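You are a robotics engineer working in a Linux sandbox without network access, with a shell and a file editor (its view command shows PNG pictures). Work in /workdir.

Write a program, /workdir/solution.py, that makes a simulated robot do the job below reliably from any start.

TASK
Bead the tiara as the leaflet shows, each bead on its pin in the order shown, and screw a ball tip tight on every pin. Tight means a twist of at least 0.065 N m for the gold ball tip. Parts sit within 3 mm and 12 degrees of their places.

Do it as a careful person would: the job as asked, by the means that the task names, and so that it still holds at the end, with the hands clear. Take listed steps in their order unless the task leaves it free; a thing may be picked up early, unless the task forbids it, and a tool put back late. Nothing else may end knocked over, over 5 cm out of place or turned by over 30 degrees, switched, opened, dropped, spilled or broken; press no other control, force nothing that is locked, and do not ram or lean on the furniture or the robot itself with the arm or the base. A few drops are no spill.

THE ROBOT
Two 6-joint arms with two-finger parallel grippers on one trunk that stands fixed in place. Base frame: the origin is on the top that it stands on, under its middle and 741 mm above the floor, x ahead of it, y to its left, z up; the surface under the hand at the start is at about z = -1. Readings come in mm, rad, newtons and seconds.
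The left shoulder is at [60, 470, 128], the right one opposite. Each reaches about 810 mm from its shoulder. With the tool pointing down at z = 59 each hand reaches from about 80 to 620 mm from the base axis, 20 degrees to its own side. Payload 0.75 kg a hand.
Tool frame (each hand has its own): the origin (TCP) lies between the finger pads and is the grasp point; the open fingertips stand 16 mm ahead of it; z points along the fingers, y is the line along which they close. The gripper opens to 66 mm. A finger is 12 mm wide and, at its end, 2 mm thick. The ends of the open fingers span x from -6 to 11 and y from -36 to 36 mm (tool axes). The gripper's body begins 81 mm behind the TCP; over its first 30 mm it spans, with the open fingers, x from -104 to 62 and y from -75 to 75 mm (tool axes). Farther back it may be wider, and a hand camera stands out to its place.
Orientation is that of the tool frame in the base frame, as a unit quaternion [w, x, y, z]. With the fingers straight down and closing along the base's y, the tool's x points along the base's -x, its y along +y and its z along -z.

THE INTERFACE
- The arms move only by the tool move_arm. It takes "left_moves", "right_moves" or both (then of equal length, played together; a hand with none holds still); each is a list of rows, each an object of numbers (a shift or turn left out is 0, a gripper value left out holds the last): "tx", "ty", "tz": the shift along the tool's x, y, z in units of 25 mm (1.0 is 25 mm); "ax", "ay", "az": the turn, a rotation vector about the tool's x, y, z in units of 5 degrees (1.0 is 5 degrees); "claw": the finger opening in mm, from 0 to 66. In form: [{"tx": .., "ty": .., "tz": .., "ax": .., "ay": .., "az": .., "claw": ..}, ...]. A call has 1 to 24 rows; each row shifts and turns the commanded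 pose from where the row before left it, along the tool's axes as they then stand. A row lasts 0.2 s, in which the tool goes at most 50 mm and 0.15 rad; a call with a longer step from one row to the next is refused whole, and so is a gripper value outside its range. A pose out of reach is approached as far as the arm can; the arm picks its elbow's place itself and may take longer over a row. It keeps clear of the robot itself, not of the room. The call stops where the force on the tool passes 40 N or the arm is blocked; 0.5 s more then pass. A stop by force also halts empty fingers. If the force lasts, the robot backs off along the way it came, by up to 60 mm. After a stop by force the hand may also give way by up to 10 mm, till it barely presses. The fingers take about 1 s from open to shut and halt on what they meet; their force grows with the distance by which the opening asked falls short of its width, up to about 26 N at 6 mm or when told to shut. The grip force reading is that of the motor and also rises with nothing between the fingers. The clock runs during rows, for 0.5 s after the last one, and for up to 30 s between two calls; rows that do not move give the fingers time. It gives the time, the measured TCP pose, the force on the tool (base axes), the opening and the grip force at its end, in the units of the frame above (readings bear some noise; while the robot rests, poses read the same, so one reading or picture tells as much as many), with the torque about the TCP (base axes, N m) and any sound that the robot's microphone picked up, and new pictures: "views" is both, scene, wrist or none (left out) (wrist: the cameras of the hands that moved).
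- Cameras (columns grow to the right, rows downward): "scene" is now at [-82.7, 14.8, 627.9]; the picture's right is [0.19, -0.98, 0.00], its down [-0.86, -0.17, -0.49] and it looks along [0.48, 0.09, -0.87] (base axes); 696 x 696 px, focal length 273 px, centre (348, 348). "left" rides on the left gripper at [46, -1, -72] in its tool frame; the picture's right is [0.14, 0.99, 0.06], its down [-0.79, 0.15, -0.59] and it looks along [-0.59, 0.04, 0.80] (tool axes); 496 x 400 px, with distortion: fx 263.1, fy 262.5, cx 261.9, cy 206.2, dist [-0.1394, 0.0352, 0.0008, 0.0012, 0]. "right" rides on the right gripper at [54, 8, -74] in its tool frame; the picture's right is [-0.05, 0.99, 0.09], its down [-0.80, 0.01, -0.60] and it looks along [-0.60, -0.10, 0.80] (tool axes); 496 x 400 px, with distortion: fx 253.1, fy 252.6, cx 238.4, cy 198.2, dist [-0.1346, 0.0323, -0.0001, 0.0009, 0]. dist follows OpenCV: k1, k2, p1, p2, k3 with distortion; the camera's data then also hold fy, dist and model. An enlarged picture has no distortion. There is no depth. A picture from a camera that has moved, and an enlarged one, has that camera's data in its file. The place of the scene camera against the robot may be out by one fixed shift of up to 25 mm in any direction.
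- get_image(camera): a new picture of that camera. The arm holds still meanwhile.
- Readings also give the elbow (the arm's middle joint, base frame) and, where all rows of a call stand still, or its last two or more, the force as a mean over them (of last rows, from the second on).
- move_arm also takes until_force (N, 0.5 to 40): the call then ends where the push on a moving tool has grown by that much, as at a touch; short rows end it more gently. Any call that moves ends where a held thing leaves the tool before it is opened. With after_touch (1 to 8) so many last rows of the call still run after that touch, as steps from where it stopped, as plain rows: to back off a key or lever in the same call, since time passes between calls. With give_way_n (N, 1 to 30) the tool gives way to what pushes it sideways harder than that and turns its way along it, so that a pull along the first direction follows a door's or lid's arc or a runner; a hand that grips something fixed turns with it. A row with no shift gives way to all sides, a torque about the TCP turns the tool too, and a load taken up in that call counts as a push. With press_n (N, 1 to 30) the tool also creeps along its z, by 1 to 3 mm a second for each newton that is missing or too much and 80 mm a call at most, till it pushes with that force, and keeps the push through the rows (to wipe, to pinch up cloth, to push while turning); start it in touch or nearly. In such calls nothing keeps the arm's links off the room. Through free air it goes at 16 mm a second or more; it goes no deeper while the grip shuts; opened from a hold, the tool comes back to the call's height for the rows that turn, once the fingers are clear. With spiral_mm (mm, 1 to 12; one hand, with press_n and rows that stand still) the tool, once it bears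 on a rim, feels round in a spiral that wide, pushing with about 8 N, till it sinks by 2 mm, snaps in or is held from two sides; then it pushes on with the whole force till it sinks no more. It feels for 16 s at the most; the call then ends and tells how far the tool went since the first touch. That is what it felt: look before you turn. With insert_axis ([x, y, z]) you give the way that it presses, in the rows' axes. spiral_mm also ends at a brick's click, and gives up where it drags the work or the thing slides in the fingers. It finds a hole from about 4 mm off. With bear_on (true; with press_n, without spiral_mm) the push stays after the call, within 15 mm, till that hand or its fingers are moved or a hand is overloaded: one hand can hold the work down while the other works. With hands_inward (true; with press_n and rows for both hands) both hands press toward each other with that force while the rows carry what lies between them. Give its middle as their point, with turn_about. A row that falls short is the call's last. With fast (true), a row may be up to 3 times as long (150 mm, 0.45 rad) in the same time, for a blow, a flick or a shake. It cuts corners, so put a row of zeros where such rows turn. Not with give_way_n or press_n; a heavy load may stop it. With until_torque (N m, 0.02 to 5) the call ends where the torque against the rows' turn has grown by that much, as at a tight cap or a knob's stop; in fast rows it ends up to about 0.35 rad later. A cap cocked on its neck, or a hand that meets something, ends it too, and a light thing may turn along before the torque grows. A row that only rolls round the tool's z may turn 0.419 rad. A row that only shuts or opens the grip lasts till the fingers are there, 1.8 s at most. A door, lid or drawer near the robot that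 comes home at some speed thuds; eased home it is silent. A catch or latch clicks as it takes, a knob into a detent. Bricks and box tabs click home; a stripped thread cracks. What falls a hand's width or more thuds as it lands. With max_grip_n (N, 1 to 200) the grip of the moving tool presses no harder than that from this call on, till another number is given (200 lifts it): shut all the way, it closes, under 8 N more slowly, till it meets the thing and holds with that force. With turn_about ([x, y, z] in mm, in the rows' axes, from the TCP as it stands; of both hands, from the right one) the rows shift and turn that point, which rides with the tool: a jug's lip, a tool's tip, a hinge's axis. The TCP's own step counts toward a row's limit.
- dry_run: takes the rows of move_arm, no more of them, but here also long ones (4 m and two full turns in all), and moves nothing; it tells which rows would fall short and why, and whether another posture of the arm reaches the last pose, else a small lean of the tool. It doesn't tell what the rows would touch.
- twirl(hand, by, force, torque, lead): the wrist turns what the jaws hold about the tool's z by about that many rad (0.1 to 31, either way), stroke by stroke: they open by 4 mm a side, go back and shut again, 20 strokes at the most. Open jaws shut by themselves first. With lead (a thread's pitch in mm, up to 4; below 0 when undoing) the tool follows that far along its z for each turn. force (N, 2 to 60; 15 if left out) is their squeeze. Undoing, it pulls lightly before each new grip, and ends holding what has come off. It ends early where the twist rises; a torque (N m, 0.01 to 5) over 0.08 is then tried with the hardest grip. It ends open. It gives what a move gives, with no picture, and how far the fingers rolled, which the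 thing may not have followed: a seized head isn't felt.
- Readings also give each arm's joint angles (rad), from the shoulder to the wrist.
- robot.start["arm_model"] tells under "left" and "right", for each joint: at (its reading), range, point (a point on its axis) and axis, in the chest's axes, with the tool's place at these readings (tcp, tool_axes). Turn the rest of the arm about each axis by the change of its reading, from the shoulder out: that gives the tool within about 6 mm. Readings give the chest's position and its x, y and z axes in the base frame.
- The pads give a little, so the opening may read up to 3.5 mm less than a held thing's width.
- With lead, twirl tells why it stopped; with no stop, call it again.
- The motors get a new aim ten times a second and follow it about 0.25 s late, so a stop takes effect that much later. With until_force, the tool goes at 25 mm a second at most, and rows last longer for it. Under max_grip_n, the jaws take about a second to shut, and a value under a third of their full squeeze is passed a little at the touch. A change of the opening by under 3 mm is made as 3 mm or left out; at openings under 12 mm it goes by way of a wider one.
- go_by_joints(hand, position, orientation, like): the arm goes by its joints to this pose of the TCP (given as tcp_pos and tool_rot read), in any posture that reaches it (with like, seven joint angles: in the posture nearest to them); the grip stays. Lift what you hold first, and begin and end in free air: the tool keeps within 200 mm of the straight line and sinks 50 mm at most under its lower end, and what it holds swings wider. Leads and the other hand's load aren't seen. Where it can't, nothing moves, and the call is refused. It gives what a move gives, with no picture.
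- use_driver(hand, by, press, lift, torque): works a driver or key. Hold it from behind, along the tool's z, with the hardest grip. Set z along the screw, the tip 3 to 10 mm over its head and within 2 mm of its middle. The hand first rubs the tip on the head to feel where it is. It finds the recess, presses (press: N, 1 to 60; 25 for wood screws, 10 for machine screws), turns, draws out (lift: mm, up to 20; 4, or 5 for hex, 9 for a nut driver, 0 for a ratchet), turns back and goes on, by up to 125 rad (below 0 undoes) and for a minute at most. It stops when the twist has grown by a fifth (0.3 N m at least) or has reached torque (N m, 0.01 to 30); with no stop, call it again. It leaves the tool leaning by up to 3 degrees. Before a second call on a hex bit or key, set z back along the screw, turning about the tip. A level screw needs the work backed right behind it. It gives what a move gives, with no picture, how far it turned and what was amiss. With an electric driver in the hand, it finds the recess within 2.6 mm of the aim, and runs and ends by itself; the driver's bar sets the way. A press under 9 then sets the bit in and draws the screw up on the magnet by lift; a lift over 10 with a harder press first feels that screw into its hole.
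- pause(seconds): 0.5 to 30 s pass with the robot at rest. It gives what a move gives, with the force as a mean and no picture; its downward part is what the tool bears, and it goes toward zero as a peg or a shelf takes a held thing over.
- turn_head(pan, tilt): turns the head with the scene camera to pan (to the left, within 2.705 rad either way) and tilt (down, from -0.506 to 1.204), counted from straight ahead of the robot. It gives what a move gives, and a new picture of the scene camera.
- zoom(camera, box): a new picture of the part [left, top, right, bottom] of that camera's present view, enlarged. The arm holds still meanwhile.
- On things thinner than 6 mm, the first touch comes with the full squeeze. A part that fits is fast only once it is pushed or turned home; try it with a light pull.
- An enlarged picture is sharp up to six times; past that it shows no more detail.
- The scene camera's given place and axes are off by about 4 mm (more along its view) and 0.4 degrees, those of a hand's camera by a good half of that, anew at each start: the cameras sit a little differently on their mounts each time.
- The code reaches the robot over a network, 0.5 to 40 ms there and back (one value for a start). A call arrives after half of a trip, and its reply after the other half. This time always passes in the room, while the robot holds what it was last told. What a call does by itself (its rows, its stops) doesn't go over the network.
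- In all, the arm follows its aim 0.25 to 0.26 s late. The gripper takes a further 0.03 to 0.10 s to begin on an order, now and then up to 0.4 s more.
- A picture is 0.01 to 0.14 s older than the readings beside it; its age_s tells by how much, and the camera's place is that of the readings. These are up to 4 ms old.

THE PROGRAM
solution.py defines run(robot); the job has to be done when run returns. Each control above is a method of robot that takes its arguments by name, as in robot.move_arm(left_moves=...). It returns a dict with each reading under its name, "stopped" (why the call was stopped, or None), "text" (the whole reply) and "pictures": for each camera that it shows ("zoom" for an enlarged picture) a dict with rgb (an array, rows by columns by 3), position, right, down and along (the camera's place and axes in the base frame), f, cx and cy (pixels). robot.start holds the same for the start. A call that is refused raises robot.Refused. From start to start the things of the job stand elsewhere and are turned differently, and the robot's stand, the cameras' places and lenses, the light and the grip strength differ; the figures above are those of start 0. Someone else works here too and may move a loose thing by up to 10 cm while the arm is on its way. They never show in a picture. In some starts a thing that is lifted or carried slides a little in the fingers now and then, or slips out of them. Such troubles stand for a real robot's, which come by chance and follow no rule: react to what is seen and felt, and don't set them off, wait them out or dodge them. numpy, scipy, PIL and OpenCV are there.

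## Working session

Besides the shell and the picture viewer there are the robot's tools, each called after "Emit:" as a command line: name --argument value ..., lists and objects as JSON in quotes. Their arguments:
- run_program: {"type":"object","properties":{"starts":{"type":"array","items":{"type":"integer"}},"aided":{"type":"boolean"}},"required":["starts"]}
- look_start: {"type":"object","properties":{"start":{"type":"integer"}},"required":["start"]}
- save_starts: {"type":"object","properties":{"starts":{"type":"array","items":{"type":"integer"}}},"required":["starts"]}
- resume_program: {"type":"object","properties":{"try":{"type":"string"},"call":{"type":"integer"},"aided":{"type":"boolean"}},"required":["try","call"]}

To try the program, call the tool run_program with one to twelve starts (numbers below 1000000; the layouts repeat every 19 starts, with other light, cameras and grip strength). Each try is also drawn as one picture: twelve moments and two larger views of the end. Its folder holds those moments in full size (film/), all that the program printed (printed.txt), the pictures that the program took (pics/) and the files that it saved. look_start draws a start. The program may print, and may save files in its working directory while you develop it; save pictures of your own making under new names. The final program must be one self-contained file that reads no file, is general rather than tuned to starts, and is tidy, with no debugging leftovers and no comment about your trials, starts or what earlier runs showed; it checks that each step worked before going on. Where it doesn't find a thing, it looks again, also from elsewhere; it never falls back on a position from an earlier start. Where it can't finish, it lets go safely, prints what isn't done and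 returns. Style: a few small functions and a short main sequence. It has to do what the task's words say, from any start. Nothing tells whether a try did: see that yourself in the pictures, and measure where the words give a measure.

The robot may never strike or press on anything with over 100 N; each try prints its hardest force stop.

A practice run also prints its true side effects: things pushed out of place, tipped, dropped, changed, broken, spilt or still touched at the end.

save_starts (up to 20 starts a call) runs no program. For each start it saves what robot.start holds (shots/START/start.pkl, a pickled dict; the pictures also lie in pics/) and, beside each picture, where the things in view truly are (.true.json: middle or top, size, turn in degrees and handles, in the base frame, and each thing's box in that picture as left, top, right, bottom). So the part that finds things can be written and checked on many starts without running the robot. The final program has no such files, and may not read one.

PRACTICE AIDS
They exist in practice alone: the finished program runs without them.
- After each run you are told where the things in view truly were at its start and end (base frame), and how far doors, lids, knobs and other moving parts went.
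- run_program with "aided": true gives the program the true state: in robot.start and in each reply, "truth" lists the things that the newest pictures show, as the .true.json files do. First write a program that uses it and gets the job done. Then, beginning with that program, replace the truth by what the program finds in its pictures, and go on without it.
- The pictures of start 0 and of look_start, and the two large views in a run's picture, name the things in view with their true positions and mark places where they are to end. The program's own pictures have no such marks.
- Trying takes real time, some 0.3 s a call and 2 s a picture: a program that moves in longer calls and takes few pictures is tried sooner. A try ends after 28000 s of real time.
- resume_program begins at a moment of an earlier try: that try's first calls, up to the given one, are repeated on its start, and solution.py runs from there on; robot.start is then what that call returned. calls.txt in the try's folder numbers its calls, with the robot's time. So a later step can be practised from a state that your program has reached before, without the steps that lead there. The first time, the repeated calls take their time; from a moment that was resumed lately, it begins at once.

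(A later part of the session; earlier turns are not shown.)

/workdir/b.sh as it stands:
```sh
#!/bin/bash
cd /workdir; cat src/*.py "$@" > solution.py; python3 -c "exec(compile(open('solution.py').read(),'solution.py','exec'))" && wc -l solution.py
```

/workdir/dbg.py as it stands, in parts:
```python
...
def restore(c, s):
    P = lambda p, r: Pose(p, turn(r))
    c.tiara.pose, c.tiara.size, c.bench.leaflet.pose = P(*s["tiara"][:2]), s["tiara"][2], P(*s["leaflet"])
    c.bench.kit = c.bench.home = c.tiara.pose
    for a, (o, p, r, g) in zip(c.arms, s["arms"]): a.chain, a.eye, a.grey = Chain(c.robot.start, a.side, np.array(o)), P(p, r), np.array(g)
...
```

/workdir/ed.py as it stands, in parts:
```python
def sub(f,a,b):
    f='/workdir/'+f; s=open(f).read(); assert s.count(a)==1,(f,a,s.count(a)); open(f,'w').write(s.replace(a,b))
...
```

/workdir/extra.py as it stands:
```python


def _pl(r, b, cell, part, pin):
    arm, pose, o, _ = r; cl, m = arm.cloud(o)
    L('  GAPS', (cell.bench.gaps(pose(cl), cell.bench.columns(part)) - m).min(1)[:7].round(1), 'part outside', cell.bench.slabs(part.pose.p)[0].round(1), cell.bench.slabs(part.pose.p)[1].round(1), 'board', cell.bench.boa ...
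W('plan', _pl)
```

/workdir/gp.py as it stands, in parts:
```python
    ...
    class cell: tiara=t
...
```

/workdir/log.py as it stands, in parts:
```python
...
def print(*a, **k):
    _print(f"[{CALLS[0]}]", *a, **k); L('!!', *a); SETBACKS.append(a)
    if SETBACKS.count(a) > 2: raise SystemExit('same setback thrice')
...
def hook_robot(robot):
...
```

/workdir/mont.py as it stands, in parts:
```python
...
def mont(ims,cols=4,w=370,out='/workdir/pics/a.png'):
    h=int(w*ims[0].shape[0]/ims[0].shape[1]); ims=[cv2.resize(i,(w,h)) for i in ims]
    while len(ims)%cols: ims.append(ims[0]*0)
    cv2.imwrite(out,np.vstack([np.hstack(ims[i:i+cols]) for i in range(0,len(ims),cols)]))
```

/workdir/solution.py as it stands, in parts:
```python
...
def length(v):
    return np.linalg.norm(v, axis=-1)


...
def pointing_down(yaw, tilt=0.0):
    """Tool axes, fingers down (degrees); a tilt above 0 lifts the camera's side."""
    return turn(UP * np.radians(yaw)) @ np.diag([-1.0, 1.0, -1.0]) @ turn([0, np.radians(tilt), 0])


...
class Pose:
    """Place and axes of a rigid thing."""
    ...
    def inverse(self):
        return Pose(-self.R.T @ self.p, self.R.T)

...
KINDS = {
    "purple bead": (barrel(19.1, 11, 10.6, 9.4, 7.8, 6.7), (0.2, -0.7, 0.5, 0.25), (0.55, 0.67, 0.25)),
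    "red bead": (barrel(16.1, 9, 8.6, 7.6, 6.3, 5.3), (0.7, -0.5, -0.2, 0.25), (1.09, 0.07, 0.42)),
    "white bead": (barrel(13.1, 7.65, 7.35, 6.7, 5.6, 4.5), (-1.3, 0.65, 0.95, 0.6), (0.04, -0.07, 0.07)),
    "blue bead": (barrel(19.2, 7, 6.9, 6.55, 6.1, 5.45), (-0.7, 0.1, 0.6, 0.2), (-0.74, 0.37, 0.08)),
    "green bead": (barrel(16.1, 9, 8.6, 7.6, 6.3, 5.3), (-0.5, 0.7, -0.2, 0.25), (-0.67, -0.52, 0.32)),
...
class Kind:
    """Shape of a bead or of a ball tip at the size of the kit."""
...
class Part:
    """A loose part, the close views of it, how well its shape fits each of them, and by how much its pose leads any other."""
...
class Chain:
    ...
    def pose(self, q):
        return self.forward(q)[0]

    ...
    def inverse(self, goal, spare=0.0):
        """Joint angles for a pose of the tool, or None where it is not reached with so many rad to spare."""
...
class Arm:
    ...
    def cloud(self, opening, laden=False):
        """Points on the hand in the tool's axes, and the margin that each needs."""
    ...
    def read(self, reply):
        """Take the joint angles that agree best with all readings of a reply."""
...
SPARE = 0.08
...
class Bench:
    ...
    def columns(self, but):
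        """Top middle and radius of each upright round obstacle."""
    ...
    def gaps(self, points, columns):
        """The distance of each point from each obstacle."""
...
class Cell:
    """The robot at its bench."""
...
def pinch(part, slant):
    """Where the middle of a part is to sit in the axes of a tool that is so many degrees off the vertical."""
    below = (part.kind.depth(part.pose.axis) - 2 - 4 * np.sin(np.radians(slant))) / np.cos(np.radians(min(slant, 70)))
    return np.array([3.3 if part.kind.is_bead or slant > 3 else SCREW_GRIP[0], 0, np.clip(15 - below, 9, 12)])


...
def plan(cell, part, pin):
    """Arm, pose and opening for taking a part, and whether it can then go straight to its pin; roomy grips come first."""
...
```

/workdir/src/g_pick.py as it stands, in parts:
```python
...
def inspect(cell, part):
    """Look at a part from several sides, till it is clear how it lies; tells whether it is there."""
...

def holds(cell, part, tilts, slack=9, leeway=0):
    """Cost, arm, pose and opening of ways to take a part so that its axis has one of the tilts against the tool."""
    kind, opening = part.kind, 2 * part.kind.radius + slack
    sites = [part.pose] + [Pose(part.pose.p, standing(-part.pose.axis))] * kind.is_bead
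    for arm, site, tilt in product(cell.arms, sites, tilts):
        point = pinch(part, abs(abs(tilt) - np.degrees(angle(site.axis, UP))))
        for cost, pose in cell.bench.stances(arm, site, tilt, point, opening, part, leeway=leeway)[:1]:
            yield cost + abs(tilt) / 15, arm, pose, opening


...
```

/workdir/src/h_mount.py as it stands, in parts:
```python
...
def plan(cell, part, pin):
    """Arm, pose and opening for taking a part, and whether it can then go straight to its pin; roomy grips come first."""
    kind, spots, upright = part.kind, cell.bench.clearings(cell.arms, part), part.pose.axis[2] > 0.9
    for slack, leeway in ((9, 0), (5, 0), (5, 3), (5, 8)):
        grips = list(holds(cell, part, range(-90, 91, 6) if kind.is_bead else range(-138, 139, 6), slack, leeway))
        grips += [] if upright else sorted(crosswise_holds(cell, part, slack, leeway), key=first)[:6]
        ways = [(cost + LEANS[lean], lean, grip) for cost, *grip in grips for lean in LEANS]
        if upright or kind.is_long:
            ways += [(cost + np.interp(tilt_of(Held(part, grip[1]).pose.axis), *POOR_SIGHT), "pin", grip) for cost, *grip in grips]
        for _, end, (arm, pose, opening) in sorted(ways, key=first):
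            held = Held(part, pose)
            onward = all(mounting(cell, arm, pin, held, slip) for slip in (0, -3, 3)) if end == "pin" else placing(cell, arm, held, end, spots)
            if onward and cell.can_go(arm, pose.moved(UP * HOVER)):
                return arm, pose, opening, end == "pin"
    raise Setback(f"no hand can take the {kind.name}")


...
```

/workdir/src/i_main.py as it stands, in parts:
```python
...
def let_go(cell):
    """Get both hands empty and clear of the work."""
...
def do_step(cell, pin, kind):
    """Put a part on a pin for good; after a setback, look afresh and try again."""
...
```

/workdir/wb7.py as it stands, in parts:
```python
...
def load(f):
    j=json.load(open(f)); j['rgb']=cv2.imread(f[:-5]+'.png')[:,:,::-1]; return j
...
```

```bash
cd /workdir && ./b.sh && cut -c1-260 $(ls -d runs/*_start76020 | tail -1)/log.txt
```

```text
1528 solution.py
[45 v16 108s] calibrated [312.55 103.96   2.4 ] 0.957 [ 1.6  0.3 -0.2 -3.8  0.2  0.4] [ 0.2 -0.  -0.1  0.2 -0.1 -2. ]
[53 v23 124s] survey [('yell', 298, -124, 10), ('ball', 221, 75, 9), ('red ', 368, -146, 11), ('ball', 244, 238, 9), ('blue', 335, 237, 9), ('blue', 216, -69, 9), ('red ', 335, -222, 0), ('yell', 185, -212, -1), ('ball', 412, 33, 9), ('blue', 188, 219, 9), ('r
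[53 v23 124s] STEP purple bead centre
[55 v24 129s]   learn purp 0.65 [163.8 -74.1   0.2] lean 0 az 0 lead 0.27 true[ 1.2 -1.9 -0.2] tilt 0 yaw 35.0
[57 v25 134s]   learn purp 0.60 [163.7 -74.8   1.1] lean 0 az 0 lead 0.66 true[ 1.3 -1.2 -1.1] tilt 0 yaw 35.0
[57 v25 136s]  plan left tilt 0 phi 0 open 30 direct 
[57 v25 136s]   GAPS [  3.2  14.6  93.4  89.1 265.5 425.3 504.6] part outside [-956.9   29.3  169.4  165.1] [  9.7  -1.3 -12.8 -15.7] board [312.5 104.    2.4] [0.  0.  6.1] y [ 0.26 -0.97  0.  ]
[61 v26 149s]   learn purp 0.64 [162.4 -74.1   0.7] lean 0 az 0 lead 0.93 true[ 2.6 -1.9 -0.7] tilt 0 yaw 35.0
[63 v26 152s]   down [-0.4 -1.2  0.5] F [0.3, -1.6, 0.7]
[65 v26 155s]  take True (array([ 4.1, -0. ,  7.5]), 18.2, 29.9)
[67 v27 160s]   held 0.83 [ 3.7 -0.   7.5] moved [-0.4 -0.  -0. ] lean 0 az -5 true[ 2.4 -1.9 -1.4] tilt 0 yaw 126.0
[67 v27 160s]   tiara 0.60 moved [ 0.5 -0.3  0. ] -0.1 true[ 1.2 -1.2 -1.5] tilt 0 yaw -84.0
[67 v27 160s]   bead 0.60 moved [0. 0. 0.]
[72 v27 168s]   enter 0 misses [ 0.3  0.5 -1.7] [0.5 0.3 0.4] [ 0.4 -0.6  0.5] F [1.2, -0.3, 2.1]
[75 v27 175s]   slide True [ 0.1 -0.3  1.5] [-0.2  0.2  1.2] F [0.3, -1.3, 1.8]
[77 v28 177s]   top (array([ 0.1, -0.5,  0. ]), 'in tool', array([3. , 0.4, 8.9])) 0.70 true[ 2.6 -1.8 -0.3] tilt 0 yaw 126.0
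[78 v28 179s] STEP blue bead left outer
[80 v29 182s]   learn blue 0.76 [336.  240.8   8.7] lean 93 az 150 lead 0.34 true[ 2.  -0.8 -0.7] tilt 90 yaw 59.0
[82 v30 185s]   learn blue 0.81 [335.8 240.5   8. ] lean 92 az 149 lead 0.95 true[ 2.2 -0.5 -0. ] tilt 90 yaw 59.0
[82 v30 186s]  plan left tilt 22 phi -66 open 22 stage 
[82 v30 186s]   GAPS [ 11.1   0.1  23.7  20.9  22.  174.  159.5] part outside [-956.9  -55.6   75.6   71.3] [16.6  5.6 -5.9 -8.7] board [313.1 103.7   2.4] [0.  0.  6.1] y [0.51 0.86 0.  ]
[84 v31 191s]   learn blue 0.87 [336.6 240.4   7.4] lean 91 az 149 lead 1.63 true[ 1.4 -0.4  0.6] tilt 90 yaw 59.0
[86 v31 193s]   down [ 0.6 -0.6 -0. ] F [1.0, -0.3, 1.4]
[88 v31 200s]  take True (array([ 4. , -0. , 11.7]), 11.5, 29.8)
[90 v32 208s]   held 1.05 [ 3.9  0.  11.8] moved [-0.1  0.   0.1] lean 7 az 31 true[ 2.7 -1.5 -0.5] tilt 171 yaw -173.0
[92 v32 211s]   down [0.6 0.4 0.6] F [0.6, -0.6, 1.1]
[94 v32 213s]  set down [230.4  20.6  11.9] lean 7 az 28
[96 v33 217s]   learn blue 0.77 [228.2  20.7  11.7] lean 0 az 0 lead 0.55 true[ 3.8 -2.7 -0.7] tilt 180 yaw -172.0
[98 v34 221s]   learn blue 0.65 [228.9  19.9  11. ] lean 0 az 0 lead 1.27 true[ 3.1 -1.9  0. ] tilt 180 yaw -172.0
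[98 v34 222s]  plan left tilt 0 phi 0 open 22 direct 
[98 v34 222s]   GAPS [ 13.1   2.1  37.6  34.2 203.  381.7 389.5] part outside [-956.9  -45.1   55.6   51.3] [19.6  8.6 -2.9 -5.8] board [313.1 103.7   2.4] [0.  0.  6.1] y [ 0.71 -0.71  0.  ]
[100 v35 226s]   learn blue 0.70 [228.7  20.1  11.3] lean 0 az 0 lead 1.89 true[ 3.3 -2.1 -0.3] tilt 180 yaw -172.0
[102 v35 228s]   down [ 0.1  0.1 -0.5] F [0.1, -0.5, 2.4]
[104 v35 233s]  take True (array([ 3. , -0. ,  7.9]), 11.8, 30.1)
[107 v36 244s]   held 0.90 [3.  0.  7.9] moved [ 0.  0. -0.] lean 1 az 12 true[ 2.4 -1.1 -1. ] tilt 180 yaw -6.0
[107 v36 244s]   tiara 0.66 moved [ 0.2  0.2 -0. ] 0.3 true[ 0.9 -2.3 -1.4] tilt 0 yaw -83.0
[107 v36 244s]   bead 0.66 moved [0. 0. 0.]
[112 v36 252s]   enter 0 misses [0.1 0.1 0.1] [-0.2 -0.7 -0.3] [-0.5 -0.3  0.1] F [0.2, 0.0, 0.7]
[115 v36 261s]   slide True [ 0.1 -0.9  0.4] [ 0.2 -0.2  0.1] F [0.5, -0.6, 2.0]
[117 v37 264s]   top (array([ 0.6, -0.1,  0. ]), 'in tool', array([ 1.9, -0.3,  9.4])) 0.73 true[ 2.5 -2.2 -0.3] tilt 180 yaw -5.0
[118 v37 265s] STEP red bead left inner
[120 v38 271s]   learn red  0.72 [171.2  28.2   2. ] lean 0 az 0 lead 0.21 true[ 2.8 -4.2 -3. ] tilt 0 yaw 167.0
[122 v39 276s]   learn red  0.77 [171.6  26.2  -1. ] lean 0 az 0 lead 0.41 true[ 2.4 -2.2 -0. ] tilt 0 yaw 167.0
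[122 v39 277s]  plan left tilt -12 phi -12 open 22 direct 
[122 v39 277s]   GAPS [  1.3  -2.8  46.6  43.7 245.2 433.  412.1] part outside [-956.9   11.4   98.4   94.1] [  7.6  -3.4 -14.8 -17.7] board [313.3 103.8   2.4] [0.  0.  6.1] y [0.71 0.71 0.  ]
[124 v40 283s]   learn red  0.80 [171.3  26.2  -0.6] lean 0 az 0 lead 0.60 true[ 2.7 -2.2 -0.4] tilt 0 yaw 167.0
[126 v40 289s] !! red bead for the left inner pin: the left hand does not get down
[135 v47 307s] survey [('yell', 298, -124, 10), ('red ', 368, -146, 11), ('ball', 221, 75, 9), ('ball', 244, 238, 9), ('blue', 215, -71, 9), ('red ', 335, -222, 0), ('yell', 185, -212, -1), ('ball', 412, 33, 9), ('blue', 186, 219, 9), ('red ', 171, 26, 0), ('w
[137 v48 313s]   learn red  0.73 [171.2  28.1   1.7] lean 0 az 0 lead 0.22 true[ 2.8 -4.1 -2.7] tilt 0 yaw 167.0
[139 v49 318s]   learn red  0.77 [171.5  26.2  -1.1] lean 0 az 0 lead 0.37 true[ 2.5 -2.2  0.1] tilt 0 yaw 167.0
[139 v49 319s]  plan left tilt -24 phi -24 open 22 direct 
[139 v49 319s]   GAPS [  1.   -2.9  44.7  41.5 254.4 449.6 412.6] part outside [-956.9   11.5   98.5   94.2] [  7.5  -3.5 -15.  -17.8] board [313.3 103.8   2.4] [0.  0.  6.1] y [0.71 0.71 0.  ]
[141 v50 326s]   learn red  0.75 [171.5  26.3  -1.1] lean 0 az 0 lead 0.72 true[ 2.5 -2.3  0.1] tilt 0 yaw 167.0
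[143 v50 334s] !! red bead for the left inner pin: the left hand does not get down
[152 v57 353s] survey [('yell', 298, -124, 10), ('ball', 221, 75, 9), ('red ', 368, -146, 11), ('ball', 244, 238, 9), ('blue', 215, -71, 9), ('red ', 335, -222, 0), ('yell', 185, -212, -1), ('ball', 412, 33, 9), ('blue', 186, 219, 9), ('red ', 170, 25, 0), ('w
[154 v58 358s]   learn red  0.78 [167.   26.1   3.7] lean 0 az 0 lead 0.16 true[ 6.  -3.1 -4.7] tilt 0 yaw 166.0
[156 v59 364s]   learn red  0.70 [170.3  24.9  -0.7] lean 0 az 0 lead 0.37 true[ 2.7 -1.9 -0.3] tilt 0 yaw 166.0
[156 v59 365s]  plan left tilt 18 phi 18 open 22 direct 
[156 v59 365s]   GAPS [  1.4  -2.8  52.1  49.2 237.8 432.  449.1] part outside [-956.9   12.8  100.2   95.9] [  7.9  -3.1 -14.6 -17.5] board [313.3 103.8   2.4] [0.  0.  6.1] y [ 1. -0.  0.]
[158 v60 371s]   learn red  0.79 [170.5  24.6  -0.7] lean 0 az 0 lead 0.43 true[ 2.5 -1.6 -0.3] tilt 0 yaw 166.0
[160 v60 377s] !! red bead for the left inner pin: the left hand does not get down
```

```bash
cd /workdir && ls runs/070_start76020/*.pkl | grep -v '/v[0-9]'; cat > rp.py <<'E'
import pickle,sys,time
src=open('solution.py').read()+open('dbg.py').read(); G={'__name__':'x'}; exec(src,G); globals().update({k:v for k,v in G.items() if k!='__name__'})
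def world(d='runs/070_start76020',f='step118.pkl'):
    class R: start=pickle.load(open(d+'/start.pkl','rb')); Refused=KeyError
    c=Cell(R); s=pickle.load(open(d+'/'+f,'rb')); restore(c,s); c.kinds={n:Kind(n,c.tiara.size) for n in KINDS}
    c.bench.kit=c.bench.home=Pose(*s['kit']); c.bench.loose=[Part(c.kinds[k],p) for k,p in s['loose']]
    for p,st in zip(c.tiara.pins,s['stacks']): p.stack=[c.kinds[k] for k in st]
    for a in c.arms: a.q=a.aim=a.park; a.opening=45
    return c
if __name__=='__main__':
    c=world(); print([(p.kind.name[:4],*p.pose.p.round().astype(int).tolist()) for p in c.bench.loose])
    part=min(c.bench.loose,key=lambda p:length(p.pose.p-[171,26,0])); part.pose=Pose([171.6,26.2,-1])
    arm=c.arms[0]
    for tilt in (0,-12,12,24):
      for yaw in (0,15,180,195):
        R=pointing_down(yaw,tilt); pt=pinch(part,abs(tilt)); pose=Pose(part.pose.p-R@pt,R); cl,m=arm.cloud(26)
        g=(c.bench.gaps(pose(cl),c.bench.columns(part))-m).min(1)
        print(tilt,yaw,R[:,1].round(2),g[:2].round(1),g.min().round(1),g.argmin(),arm.chain.inverse(pose,SPARE) is not None)
    r=plan(c,part,c.tiara.pins[1]); print(r[0].side,r[1].R[:,1],r[2:])
E
python3 rp.py
```

```text
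runs/070_start76020/start.pkl
runs/070_start76020/state.pkl
runs/070_start76020/step118.pkl
runs/070_start76020/step53.pkl
runs/070_start76020/step78.pkl
[('yell', 298, -124, 10), ('ball', 221, 75, 9), ('red ', 368, -146, 11), ('ball', 244, 238, 9), ('blue', 216, -69, 9), ('red ', 335, -222, 0), ('yell', 185, -212, -1), ('ball', 412, 33, 9), ('blue', 188, 219, 9), ('red ', 171, 26, 0), ('yell', 145, 209, -1), ('whit', 200, 280, 10), ('gree', 193, 318, 11), ('whit', 360, 180, 10), ('whit', 263, 384, -1), ('whit', 177, 14, -1)]
0 0 [0. 1. 0.] [ 1.4 -0. ] -7.5 27 True
0 15 [-0.26  0.97  0.  ] [ 1.4 -0.3] -7.3 27 True
0 180 [-0. -1.  0.] [1.4 1.3] -7.5 27 True
0 195 [ 0.26 -0.97  0.  ] [1.4 0.4] -6.8 27 True
-12 0 [0. 1. 0.] [1.2 2. ] -7.4 26 True
-12 15 [-0.26  0.97  0.  ] [1.2 1.6] -7.8 25 True
-12 180 [-0. -1.  0.] [1.2 0.4] -7.4 27 True
-12 195 [ 0.26 -0.97  0.  ] [ 1.2 -0.4] -7.0 27 True
12 0 [0. 1. 0.] [ 1.2 -0.9] -7.0 30 True
12 15 [-0.26  0.97  0.  ] [ 1.2 -1.4] -7.3 30 True
12 180 [-0. -1.  0.] [1.2 2.5] -7.4 24 True
12 195 [ 0.26 -0.97  0.  ] [1.2 1.8] -7.8 24 True
24 0 [0. 1. 0.] [ 1.  -1.6] -7.2 30 True
24 15 [-0.26  0.97  0.  ] [ 1.  -2.4] -8.1 31 True
24 180 [-0. -1.  0.] [1.  3.1] -30.7 8 True
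24 195 [ 0.26 -0.97  0.  ] [1.  2.4] -30.1 8 True
left [0.71 0.71 0.  ] (np.float64(22.223506957390168), True)
```

```bash
cd /workdir && python3 - <<'E'
from ed import sub
sub('src/g_pick.py','''def holds(cell, part, tilts''','''def dismiss_neighbours(cell, part):
    """Look closely at what only the head has seen round a part, and forget what is not there; tells whether anything was forgotten."""
    loose = cell.bench.loose
    cell.bench.loose = [other for other in loose if other.shares or length(other.pose.p - part.pose.p) > 35 or inspect(cell, other)]
    return len(cell.bench.loose) < len(loose)


def holds(cell, part, tilts''')
sub('src/h_mount.py','''(5, 3), (5, 8)):
''','''(5, 3), (5, 8)):
        if leeway and dismiss_neighbours(cell, part):
            return plan(cell, part, pin)
''')
E
echo "STEPS = STEPS[:3]" >> extra.py; ./b.sh dbg.py log.py extra.py
```

```text
1679 solution.py
```

Emit:
run_program --starts '[76020]' --aided true

```text
start 76020: the program ran to its end; ended at 322 s after 162 calls; force stops 0; side effects: none; picture: runs/071_start76020/film.png
truly, at the start (base frame, mm): large purple bead middle [165.0, -76.0, 0.0], turned 35.0 degrees; white bead middle [201.0, 278.0, 8.0], turned 62.0 degrees; red bead middle [339.0, -224.0, -1.0], turned 33.0 degrees; long blue bead middle [336.0, 237.0, 8.0], turned 61.0 degrees; red bead middle [174.0, 24.0, -1.0], turned 167.0 degrees; white bead middle [361.0, 179.0, 8.0], turned 135.0 degrees; red bead middle [373.0, -147.0, 9.0], turned 104.0 degrees; white bead middle [264.0, 381.0, -3.0], turned -177.0 degrees; long blue bead middle [191.0, 216.0, 8.0], turned -5.0 degrees; long blue bead middle [220.0, -70.0, 8.0], turned -90.0 degrees; gold ball tip middle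 [247.0, 236.0, 9.0], turned -25.0 degrees; gold ball tip middle [190.0, -215.0, -3.0], turned -40.0 degrees; gold ball tip middle [148.0, 207.0, -2.0], turned 13.0 degrees; gold ball tip middle [426.0, 33.0, -2.0], turned 114.0 degrees; gold ball tip middle [224.0, 73.0, 9.0], turned -95.0 degrees; yellow bead middle [302.0, -126.0, 8.0], turned -84.0 degrees
truly, at the end (base frame, mm): large purple bead middle [252.0, 94.0, 29.0], turned 126.0 degrees; white bead middle [201.0, 278.0, 8.0], turned 62.0 degrees; red bead middle [339.0, -224.0, -1.0], turned 33.0 degrees; long blue bead middle [285.0, 159.0, 29.0], turned 39.0 degrees; red bead middle [258.0, 131.0, 27.0], turned -121.0 degrees; white bead middle [361.0, 179.0, 8.0], turned 135.0 degrees; red bead middle [373.0, -147.0, 9.0], turned 104.0 degrees; white bead middle [264.0, 381.0, -3.0], turned -177.0 degrees; long blue bead middle [193.0, 216.0, 8.0], turned 0.0 degrees; long blue bead middle [218.0, -72.0, 8.0], turned -124.0 degrees; gold ball tip middle [247.0, 236.0, 9.0], turned -25.0 degrees; gold ball tip middle [190.0, -215.0, -3.0], turned -40.0 degrees; gold ball tip middle [148.0, 207.0, -2.0], turned 13.0 degrees; gold ball tip middle [426.0, 33.0, -2.0], turned 114.0 degrees; gold ball tip middle [224.0, 73.0, 9.0], turned -95.0 degrees; green bead middle [195.0, 316.0, 9.0], turned -84.0 degrees
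[162] The tiara is finished.
```

```bash
cd /workdir && ./b.sh && cut -c1-220 $(ls -d runs/*_start76020 | tail -1)/log.txt | tail -24; cat > vw.py <<'E'
import glob,json,cv2,numpy as np,sys
def last_view(run,s,p):
    """the last close picture centred near p"""
    for f in sorted(glob.glob(f'runs/{run}_start{s}/pics/*.png'),key=lambda f:-int(f.split('/')[-1].split('_')[0])):
        j=json.load(open(f[:-4]+'.json')); d=np.array(p)-j['position']; z=d@j['along']
        if not 60<z<115: continue
        u=j['cx']+j['f']*(d@j['right'])/z; v=j['cy']+j['f']*(d@j['down'])/z
        if np.hypot(u-248,v-200)*z/j['f']<17: return f
def sheet(run,T,out,w=6):
    from cm import mont
    fs=[last_view(run,s,p) for s,p in T]; print([(t,f and f.split('/')[-1]) for t,f in zip(T,fs)])
    mont([f for f in fs if f],out,w=w)
if __name__=='__main__':
    sheet('069',[(57260,(185,27,48)),(57260,(154,53,58)),(57360,(204,-2,46)),(76060,(229,-81,59)),(76060,(200,-52,69)),(76080,(295,-5,62)),(76080,(323,-36,51)),(76080,(345,92,51)),(76100,(288,5,66)),(76120,(311,-76,52)),(76140,(214,91,43)),(76140,(209,-27,43)),(76140,(184,69,53)),(76220,(223,47,62)),(76220,(253,71,52)),(76220,(251,-53,52)),(95018,(177,93,56)),(95018,(210,-3,46)),(95018,(206,118,46))],'pics/a.png')
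E
python3 vw.py
```

```text
1537 solution.py
[121 v39 303s]   down [ 0.6 -0.9 -0.3] F [0.2, -0.9, 2.0]
[123 v39 308s]  take True (array([ 3.4, -0. ,  8.4]), 11.8, 30.1)
[126 v40 318s]   held 0.87 [3.5 0.  8.2] moved [ 0.1  0.  -0.2] lean 2 az 39 true[ 2.1 -1.3 -0.7] tilt 1 yaw 38.0
[126 v40 319s]   tiara 0.66 moved [ 0.3  0.4 -0. ] -0.1 true[ 0.8 -2.2 -1.3] tilt 0 yaw -83.0
[126 v40 319s]   bead 0.66 moved [0. 0. 0.]
[131 v40 326s]   enter 0 misses [-0.1  0.  -0.5] [-0.3  0.2 -0.5] [ 0.3 -0.9 -0.2] F [0.1, -0.5, 1.0]
[134 v40 337s]   slide True [-0.5 -1.1 -0.1] [ 0.2 -0.8 -0.9] F [0.3, -0.2, 4.3]
[136 v41 339s]   top (array([ 0.6, -0.6,  0. ]), 'in tool', array([ 3.4, -0.1,  8.2])) 0.59 true[ 2.2 -2.1 -0.2] tilt 0 yaw 38.0
[137 v41 341s] STEP red bead left inner
[139 v42 346s]   learn red  0.71 [171.2  27.7   1.6] lean 0 az 0 lead 0.19 true[ 2.8 -3.7 -2.6] tilt 0 yaw 167.0
[141 v43 351s]   learn red  0.77 [171.5  25.8  -1.2] lean 0 az 0 lead 0.36 true[ 2.5 -1.8  0.2] tilt 0 yaw 167.0
[141 v43 351s]  plan left tilt 0 phi 0 open 26 direct 
[141 v43 351s]   GAPS [  1.3   1.7  50.5  46.7 246.  429.  415.7] part outside [-956.3   11.9   98.8   94.5] [  7.5  -3.5 -15.  -17.8] board [313.5 103.8   2.3] [0.  0.  6.3] y [-0. -1.  0.]
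[144 v44 360s]   learn red  0.69 [171.2  25.6  -0.8] lean 0 az 0 lead 0.59 true[ 2.8 -1.6 -0.2] tilt 0 yaw 167.0
[146 v44 363s]   down [-0.  -0.8  0.5] F [0.0, -0.7, 0.7]
[148 v44 366s]  take True (array([ 3.3, -0. ,  9.7]), 15.5, 30.3)
[150 v45 372s]   held 0.76 [3.4 0.1 9.6] moved [ 0.1  0.1 -0. ] lean 0 az -56 true[ 1.8 -1.1 -0.8] tilt 0 yaw -119.0
[150 v45 372s]   tiara 0.69 moved [-0.1 -0.4  0. ] 0.3 true[ 0.9 -1.7 -1.3] tilt 0 yaw -83.0
[150 v45 372s]   bead 0.69 moved [0. 0. 0.]
[155 v45 380s]   enter 0 misses [-1.2 -0.6  0. ] [-1.2 -0.  -0.5] [0.4 0.3 0.2] F [0.3, -0.3, 1.2]
[158 v45 393s]   slide True [ 0.4 -0.4  0.6] [ 0.2 -0.3  0.5] F [0.9, -0.8, 2.4]
[160 v46 396s]   top (array([ 0.3, -0.6, -0. ]), 'in tool', array([ 3.6,  0.5, 11.6])) 0.53 true[ 2.4 -2.2 -0.7] tilt 0 yaw -121.0
[162 v46 401s] !! The tiara is finished.
[162 v46 401s] END
[((57260, (185, 27, 48)), '779_zoom.png'), ((57260, (154, 53, 58)), '697_zoom.png'), ((57360, (204, -2, 46)), '823_zoom.png'), ((76060, (229, -81, 59)), '798_zoom.png'), ((76060, (200, -52, 69)), '710_zoom.png'), ((76080, (295, -5, 62)), '660_zoom.png'), ((76080, (323, -36, 51)), '735_zoom.png'), ((76080, (345, 92, 51)), '819_zoom.png'), ((76100, (288, 5, 66)), '630_zoom.png'), ((76120, (311, -76, 52)), '847_zoom.png'), ((76140, (214, 91, 43)), '863_zoom.png'), ((76140, (209, -27, 43)), '776_zoom.png'), ((76140, (184, 69, 53)), '543_zoom.png'), ((76220, (223, 47, 62)), '622_zoom.png'), ((76220, (253, 71, 52)), '1007_zoom.png'), ((76220, (251, -53, 52)), '916_zoom.png'), ((95018, (177, 93, 56)), '554_zoom.png'), ((95018, (210, -3, 46)), '830_zoom.png'), ((95018, (206, 118, 46)), '920_zoom.png')]
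```

View /workdir/pics/a.png

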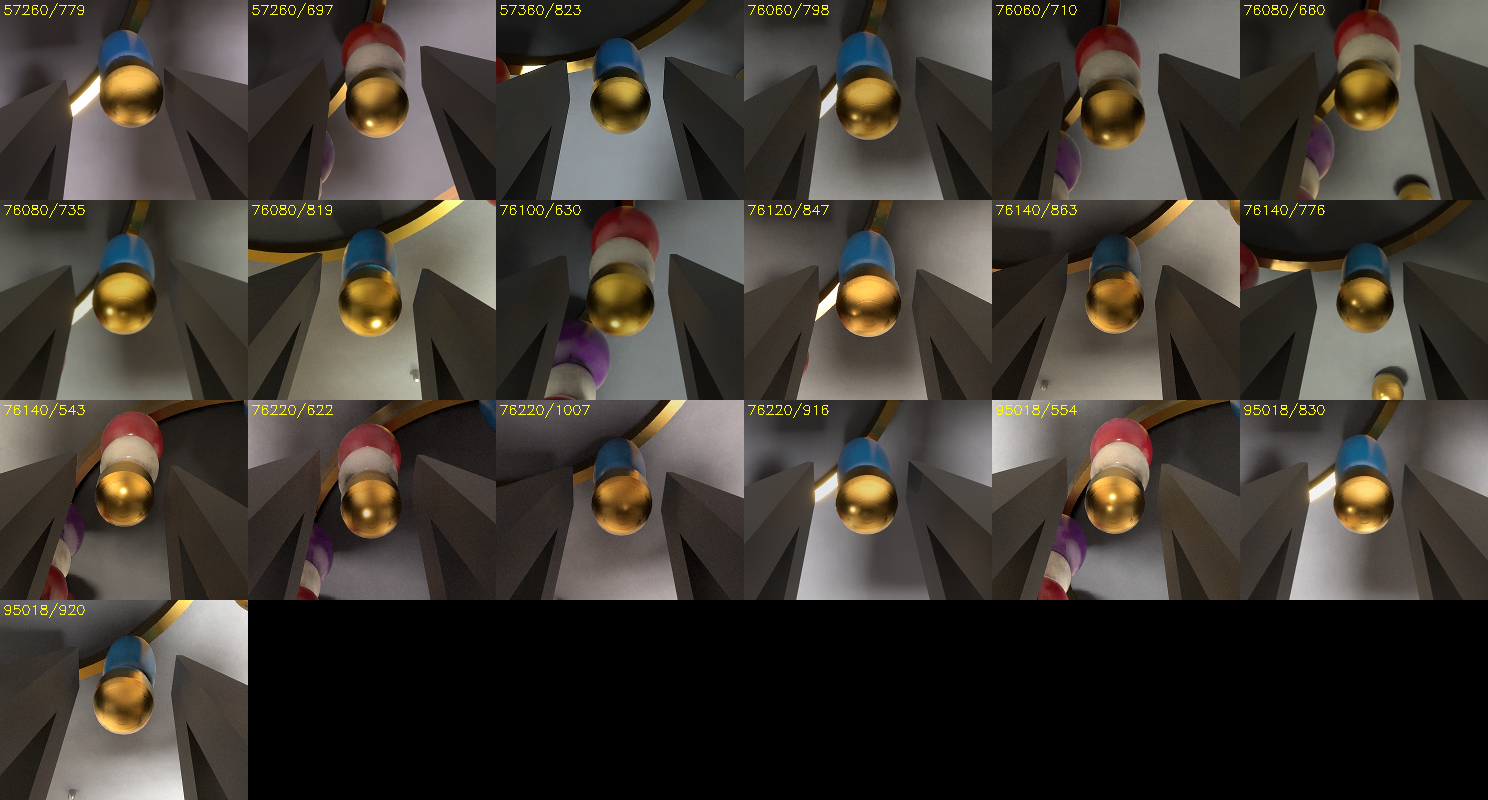

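```bash
cd /workdir && grep -E 'survey|!!|STEP' runs/071_start76020/log.txt | cut -c1-600; cat > extra2.py <<'E'


def run(robot):
    d = '/workdir/runs/070_start76020/'
    s0 = pickle.load(open(d + 'start.pkl', 'rb')); s0.update({k: v for k, v in robot.start.items() if k != 'pictures' and k != 'arm_model'})
    r = hook_robot(robot); r.start = s0
    c = Cell(r); s = pickle.load(open(d + 'step118.pkl', 'rb')); restore(c, s); c.kinds = {n: Kind(n, c.tiara.size) for n in KINDS}
    c.bench.kit = c.bench.home = Pose(*s['kit']); c.bench.loose = [Part(c.kinds[k], p) for k, p in s['loose']]
    c.head, c.lens, c.grey = Pose(*s['head']), s['lens'], s['grey']
    for p, st in zip(c.tiara.pins, s['stacks']): p.stack = [c.kinds[k] for k in st]
    for a, aim in zip(c.arms, s['aims']): a.aim = aim
    do_step(c, c.tiara.pins[1], c.kinds['red bead']); let_go(c)
E
./b.sh dbg.py log.py extra.py extra2.py
```

```text
[53 v23 126s] survey [('yell', 297, -123, 10), ('ball', 220, 75, 9), ('red ', 367, -145, 11), ('blue', 333, 236, 9), ('ball', 244, 236, 9), ('blue', 216, -69, 9), ('red ', 335, -221, 0), ('yell', 185, -211, -1), ('ball', 146, 208, -2), ('ball', 411, 33, 9), ('blue', 188, 218, 9), ('red ', 172, 25, 0), ('whit', 200, 279, 10), ('gree', 192, 316, 11), ('whit', 358, 179, 10), ('whit', 262, 382, -1), ('purp', 162, -74, 2)]
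[53 v23 126s] STEP purple bead centre
[78 v28 184s] STEP blue bead left outer
[137 v41 341s] STEP red bead left inner
[162 v46 401s] !! The tiara is finished.
1691 solution.py
```

Emit:
resume_program --try "070_start76020" --call 118

```text
start 76020: the program ran to its end; ended at 299 s after 34 calls; force stops 0; side effects: none; picture: runs/072_start76020/film.png
truly, at the start (base frame, mm): large purple bead middle [165.0, -76.0, 0.0], turned 35.0 degrees; white bead middle [201.0, 278.0, 8.0], turned 62.0 degrees; red bead middle [339.0, -224.0, -1.0], turned 33.0 degrees; long blue bead middle [336.0, 237.0, 8.0], turned 61.0 degrees; red bead middle [174.0, 24.0, -1.0], turned 167.0 degrees; white bead middle [361.0, 179.0, 8.0], turned 135.0 degrees; red bead middle [373.0, -147.0, 9.0], turned 104.0 degrees; white bead middle [264.0, 381.0, -3.0], turned -177.0 degrees; long blue bead middle [191.0, 216.0, 8.0], turned -5.0 degrees; long blue bead middle [220.0, -70.0, 8.0], turned -90.0 degrees; gold ball tip middle [247.0, 236.0, 9.0], turned -25.0 degrees; gold ball tip middle [190.0, -215.0, -3.0], turned -40.0 degrees; gold ball tip middle [148.0, 207.0, -2.0], turned 13.0 degrees; gold ball tip middle [426.0, 33.0, -2.0], turned 114.0 degrees; gold ball tip middle [224.0, 73.0, 9.0], turned -95.0 degrees; yellow bead middle [302.0, -126.0, 8.0], turned -84.0 degrees
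truly, at the end (base frame, mm): large purple bead middle [251.0, 94.0, 29.0], turned 127.0 degrees; white bead middle [201.0, 278.0, 8.0], turned 62.0 degrees; red bead middle [339.0, -224.0, -1.0], turned 33.0 degrees; long blue bead middle [284.0, 159.0, 29.0], turned -4.0 degrees; red bead middle [258.0, 130.0, 27.0], turned -121.0 degrees; white bead middle [361.0, 179.0, 8.0], turned 135.0 degrees; red bead middle [373.0, -147.0, 9.0], turned 104.0 degrees; white bead middle [264.0, 381.0, -3.0], turned -177.0 degrees; long blue bead middle [188.0, 216.0, 8.0], turned 180.0 degrees; long blue bead middle [218.0, -72.0, 8.0], turned -124.0 degrees; gold ball tip middle [247.0, 236.0, 9.0], turned -25.0 degrees; gold ball tip middle [190.0, -215.0, -3.0], turned -40.0 degrees; gold ball tip middle [148.0, 207.0, -2.0], turned 13.0 degrees; gold ball tip middle [426.0, 33.0, -2.0], turned 114.0 degrees; gold ball tip middle [224.0, 73.0, 9.0], turned -95.0 degrees; green bead middle [195.0, 316.0, 9.0], turned -84.0 degrees
```

```bash
cd /workdir && ./b.sh && cut -c1-220 $(ls -d runs/07[2-9]* | tail -1)/log.txt | tail -30
```

```text
1537 solution.py
[0 v-1 212s] STEP red bead left inner
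[2 v0 217s]   learn red  0.73 [171.3  27.8   1.4] lean 0 az 0 lead 0.19 None
[4 v1 222s]   learn red  0.78 [171.7  26.1  -1.1] lean 0 az 0 lead 0.39 None
[6 v2 227s]   learn whit 0.42 [180.   16.5 -11.1] lean 0 az 0 lead 0.04 None
[9 v3 234s]   NO FIT 0.28
[9 v3 234s]   NOT SEEN white bead [180.04  16.54 -11.09] None
[11 v4 237s]   NO FIT 0.24
[11 v4 237s]   NOT SEEN white bead [180.04  16.54 -11.09] None
[14 v5 241s]   NO FIT 0.24
[14 v5 241s]   NOT SEEN white bead [180.04  16.54 -11.09] None
[14 v5 242s]  plan left tilt 0 phi 0 open 26 direct 
[14 v5 242s]   GAPS [  1.3   1.2  50.4  46.3 246.8 429.  416. ] part outside [-956.9   11.3   98.4   94.1] [  7.5  -3.5 -15.  -17.9] board [313.3 103.8   2.4] [0.  0.  6.1] y [-0. -1.  0.]
[14 v5 242s]  plan left tilt 0 phi 0 open 26 direct 
[14 v5 242s]   GAPS [  1.3   1.2  50.4  46.3 246.8 429.  416. ] part outside [-956.9   11.3   98.4   94.1] [  7.5  -3.5 -15.  -17.9] board [313.3 103.8   2.4] [0.  0.  6.1] y [-0. -1.  0.]
[16 v6 247s]   learn red  0.69 [171.3  25.9  -0.6] lean 0 az 0 lead 0.72 None
[18 v6 249s]   down [-0.2 -0.8  0.5] F [0.7, 0.1, 1.3]
[20 v6 252s]  take True (array([ 3.6, -0. ,  9.4]), 15.5, 29.8)
[22 v7 257s]   held 0.82 [3.7 0.1 9.4] moved [ 0.1  0.1 -0.1] lean 0 az -119 None
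[22 v7 257s]   tiara 0.66 moved [-0.2 -0.6 -0. ] 0.2 None
[22 v7 257s]   bead 0.66 moved [0. 0. 0.]
[27 v7 265s]   enter 0 misses [-0.1 -0.1  0.3] [ 0.6  0.5 -0.5] [ 0.4 -0.1  0.2] F [0.4, -0.6, 1.0]
[30 v7 275s]   slide True [ 0.1 -0.4  0.1] [ 0.2 -0.8  0.7] F [0.4, -0.8, 2.0]
[32 v8 277s]   top (array([-0.1, -1.4,  0. ]), 'in tool', array([ 2.8,  0.2, 10.3])) 0.54 None
```

```bash
cd /workdir && ./b.sh && diff old/final5.py solution.py; grep -nE 'pickle|open\(|truth|/workdir|^import|^from' solution.py; cp solution.py old/final6.py
```

```text
1537 solution.py
1096a1097,1103
> def dismiss_neighbours(cell, part):
>     """Look closely at what only the head has seen round a part, and forget what is not there; tells whether anything was forgotten."""
>     loose = cell.bench.loose
>     cell.bench.loose = [other for other in loose if other.shares or length(other.pose.p - part.pose.p) > 35 or inspect(cell, other)]
>     return len(cell.bench.loose) < len(loose)
> 
> 
1273a1281,1282
>         if leeway and dismiss_neighbours(cell, part):
>             return plan(cell, part, pin)
2:from itertools import product
4:import cv2
5:import numpy as np
6:from scipy.optimize import least_squares
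7:from scipy.spatial.transform import Rotation
702:    def is_open(self, point):
963:                if self.bench.is_open(place):
1064:    return len(part.shares) > 1 and max(part.shares) > good and cell.bench.is_open(part.pose.p)
```

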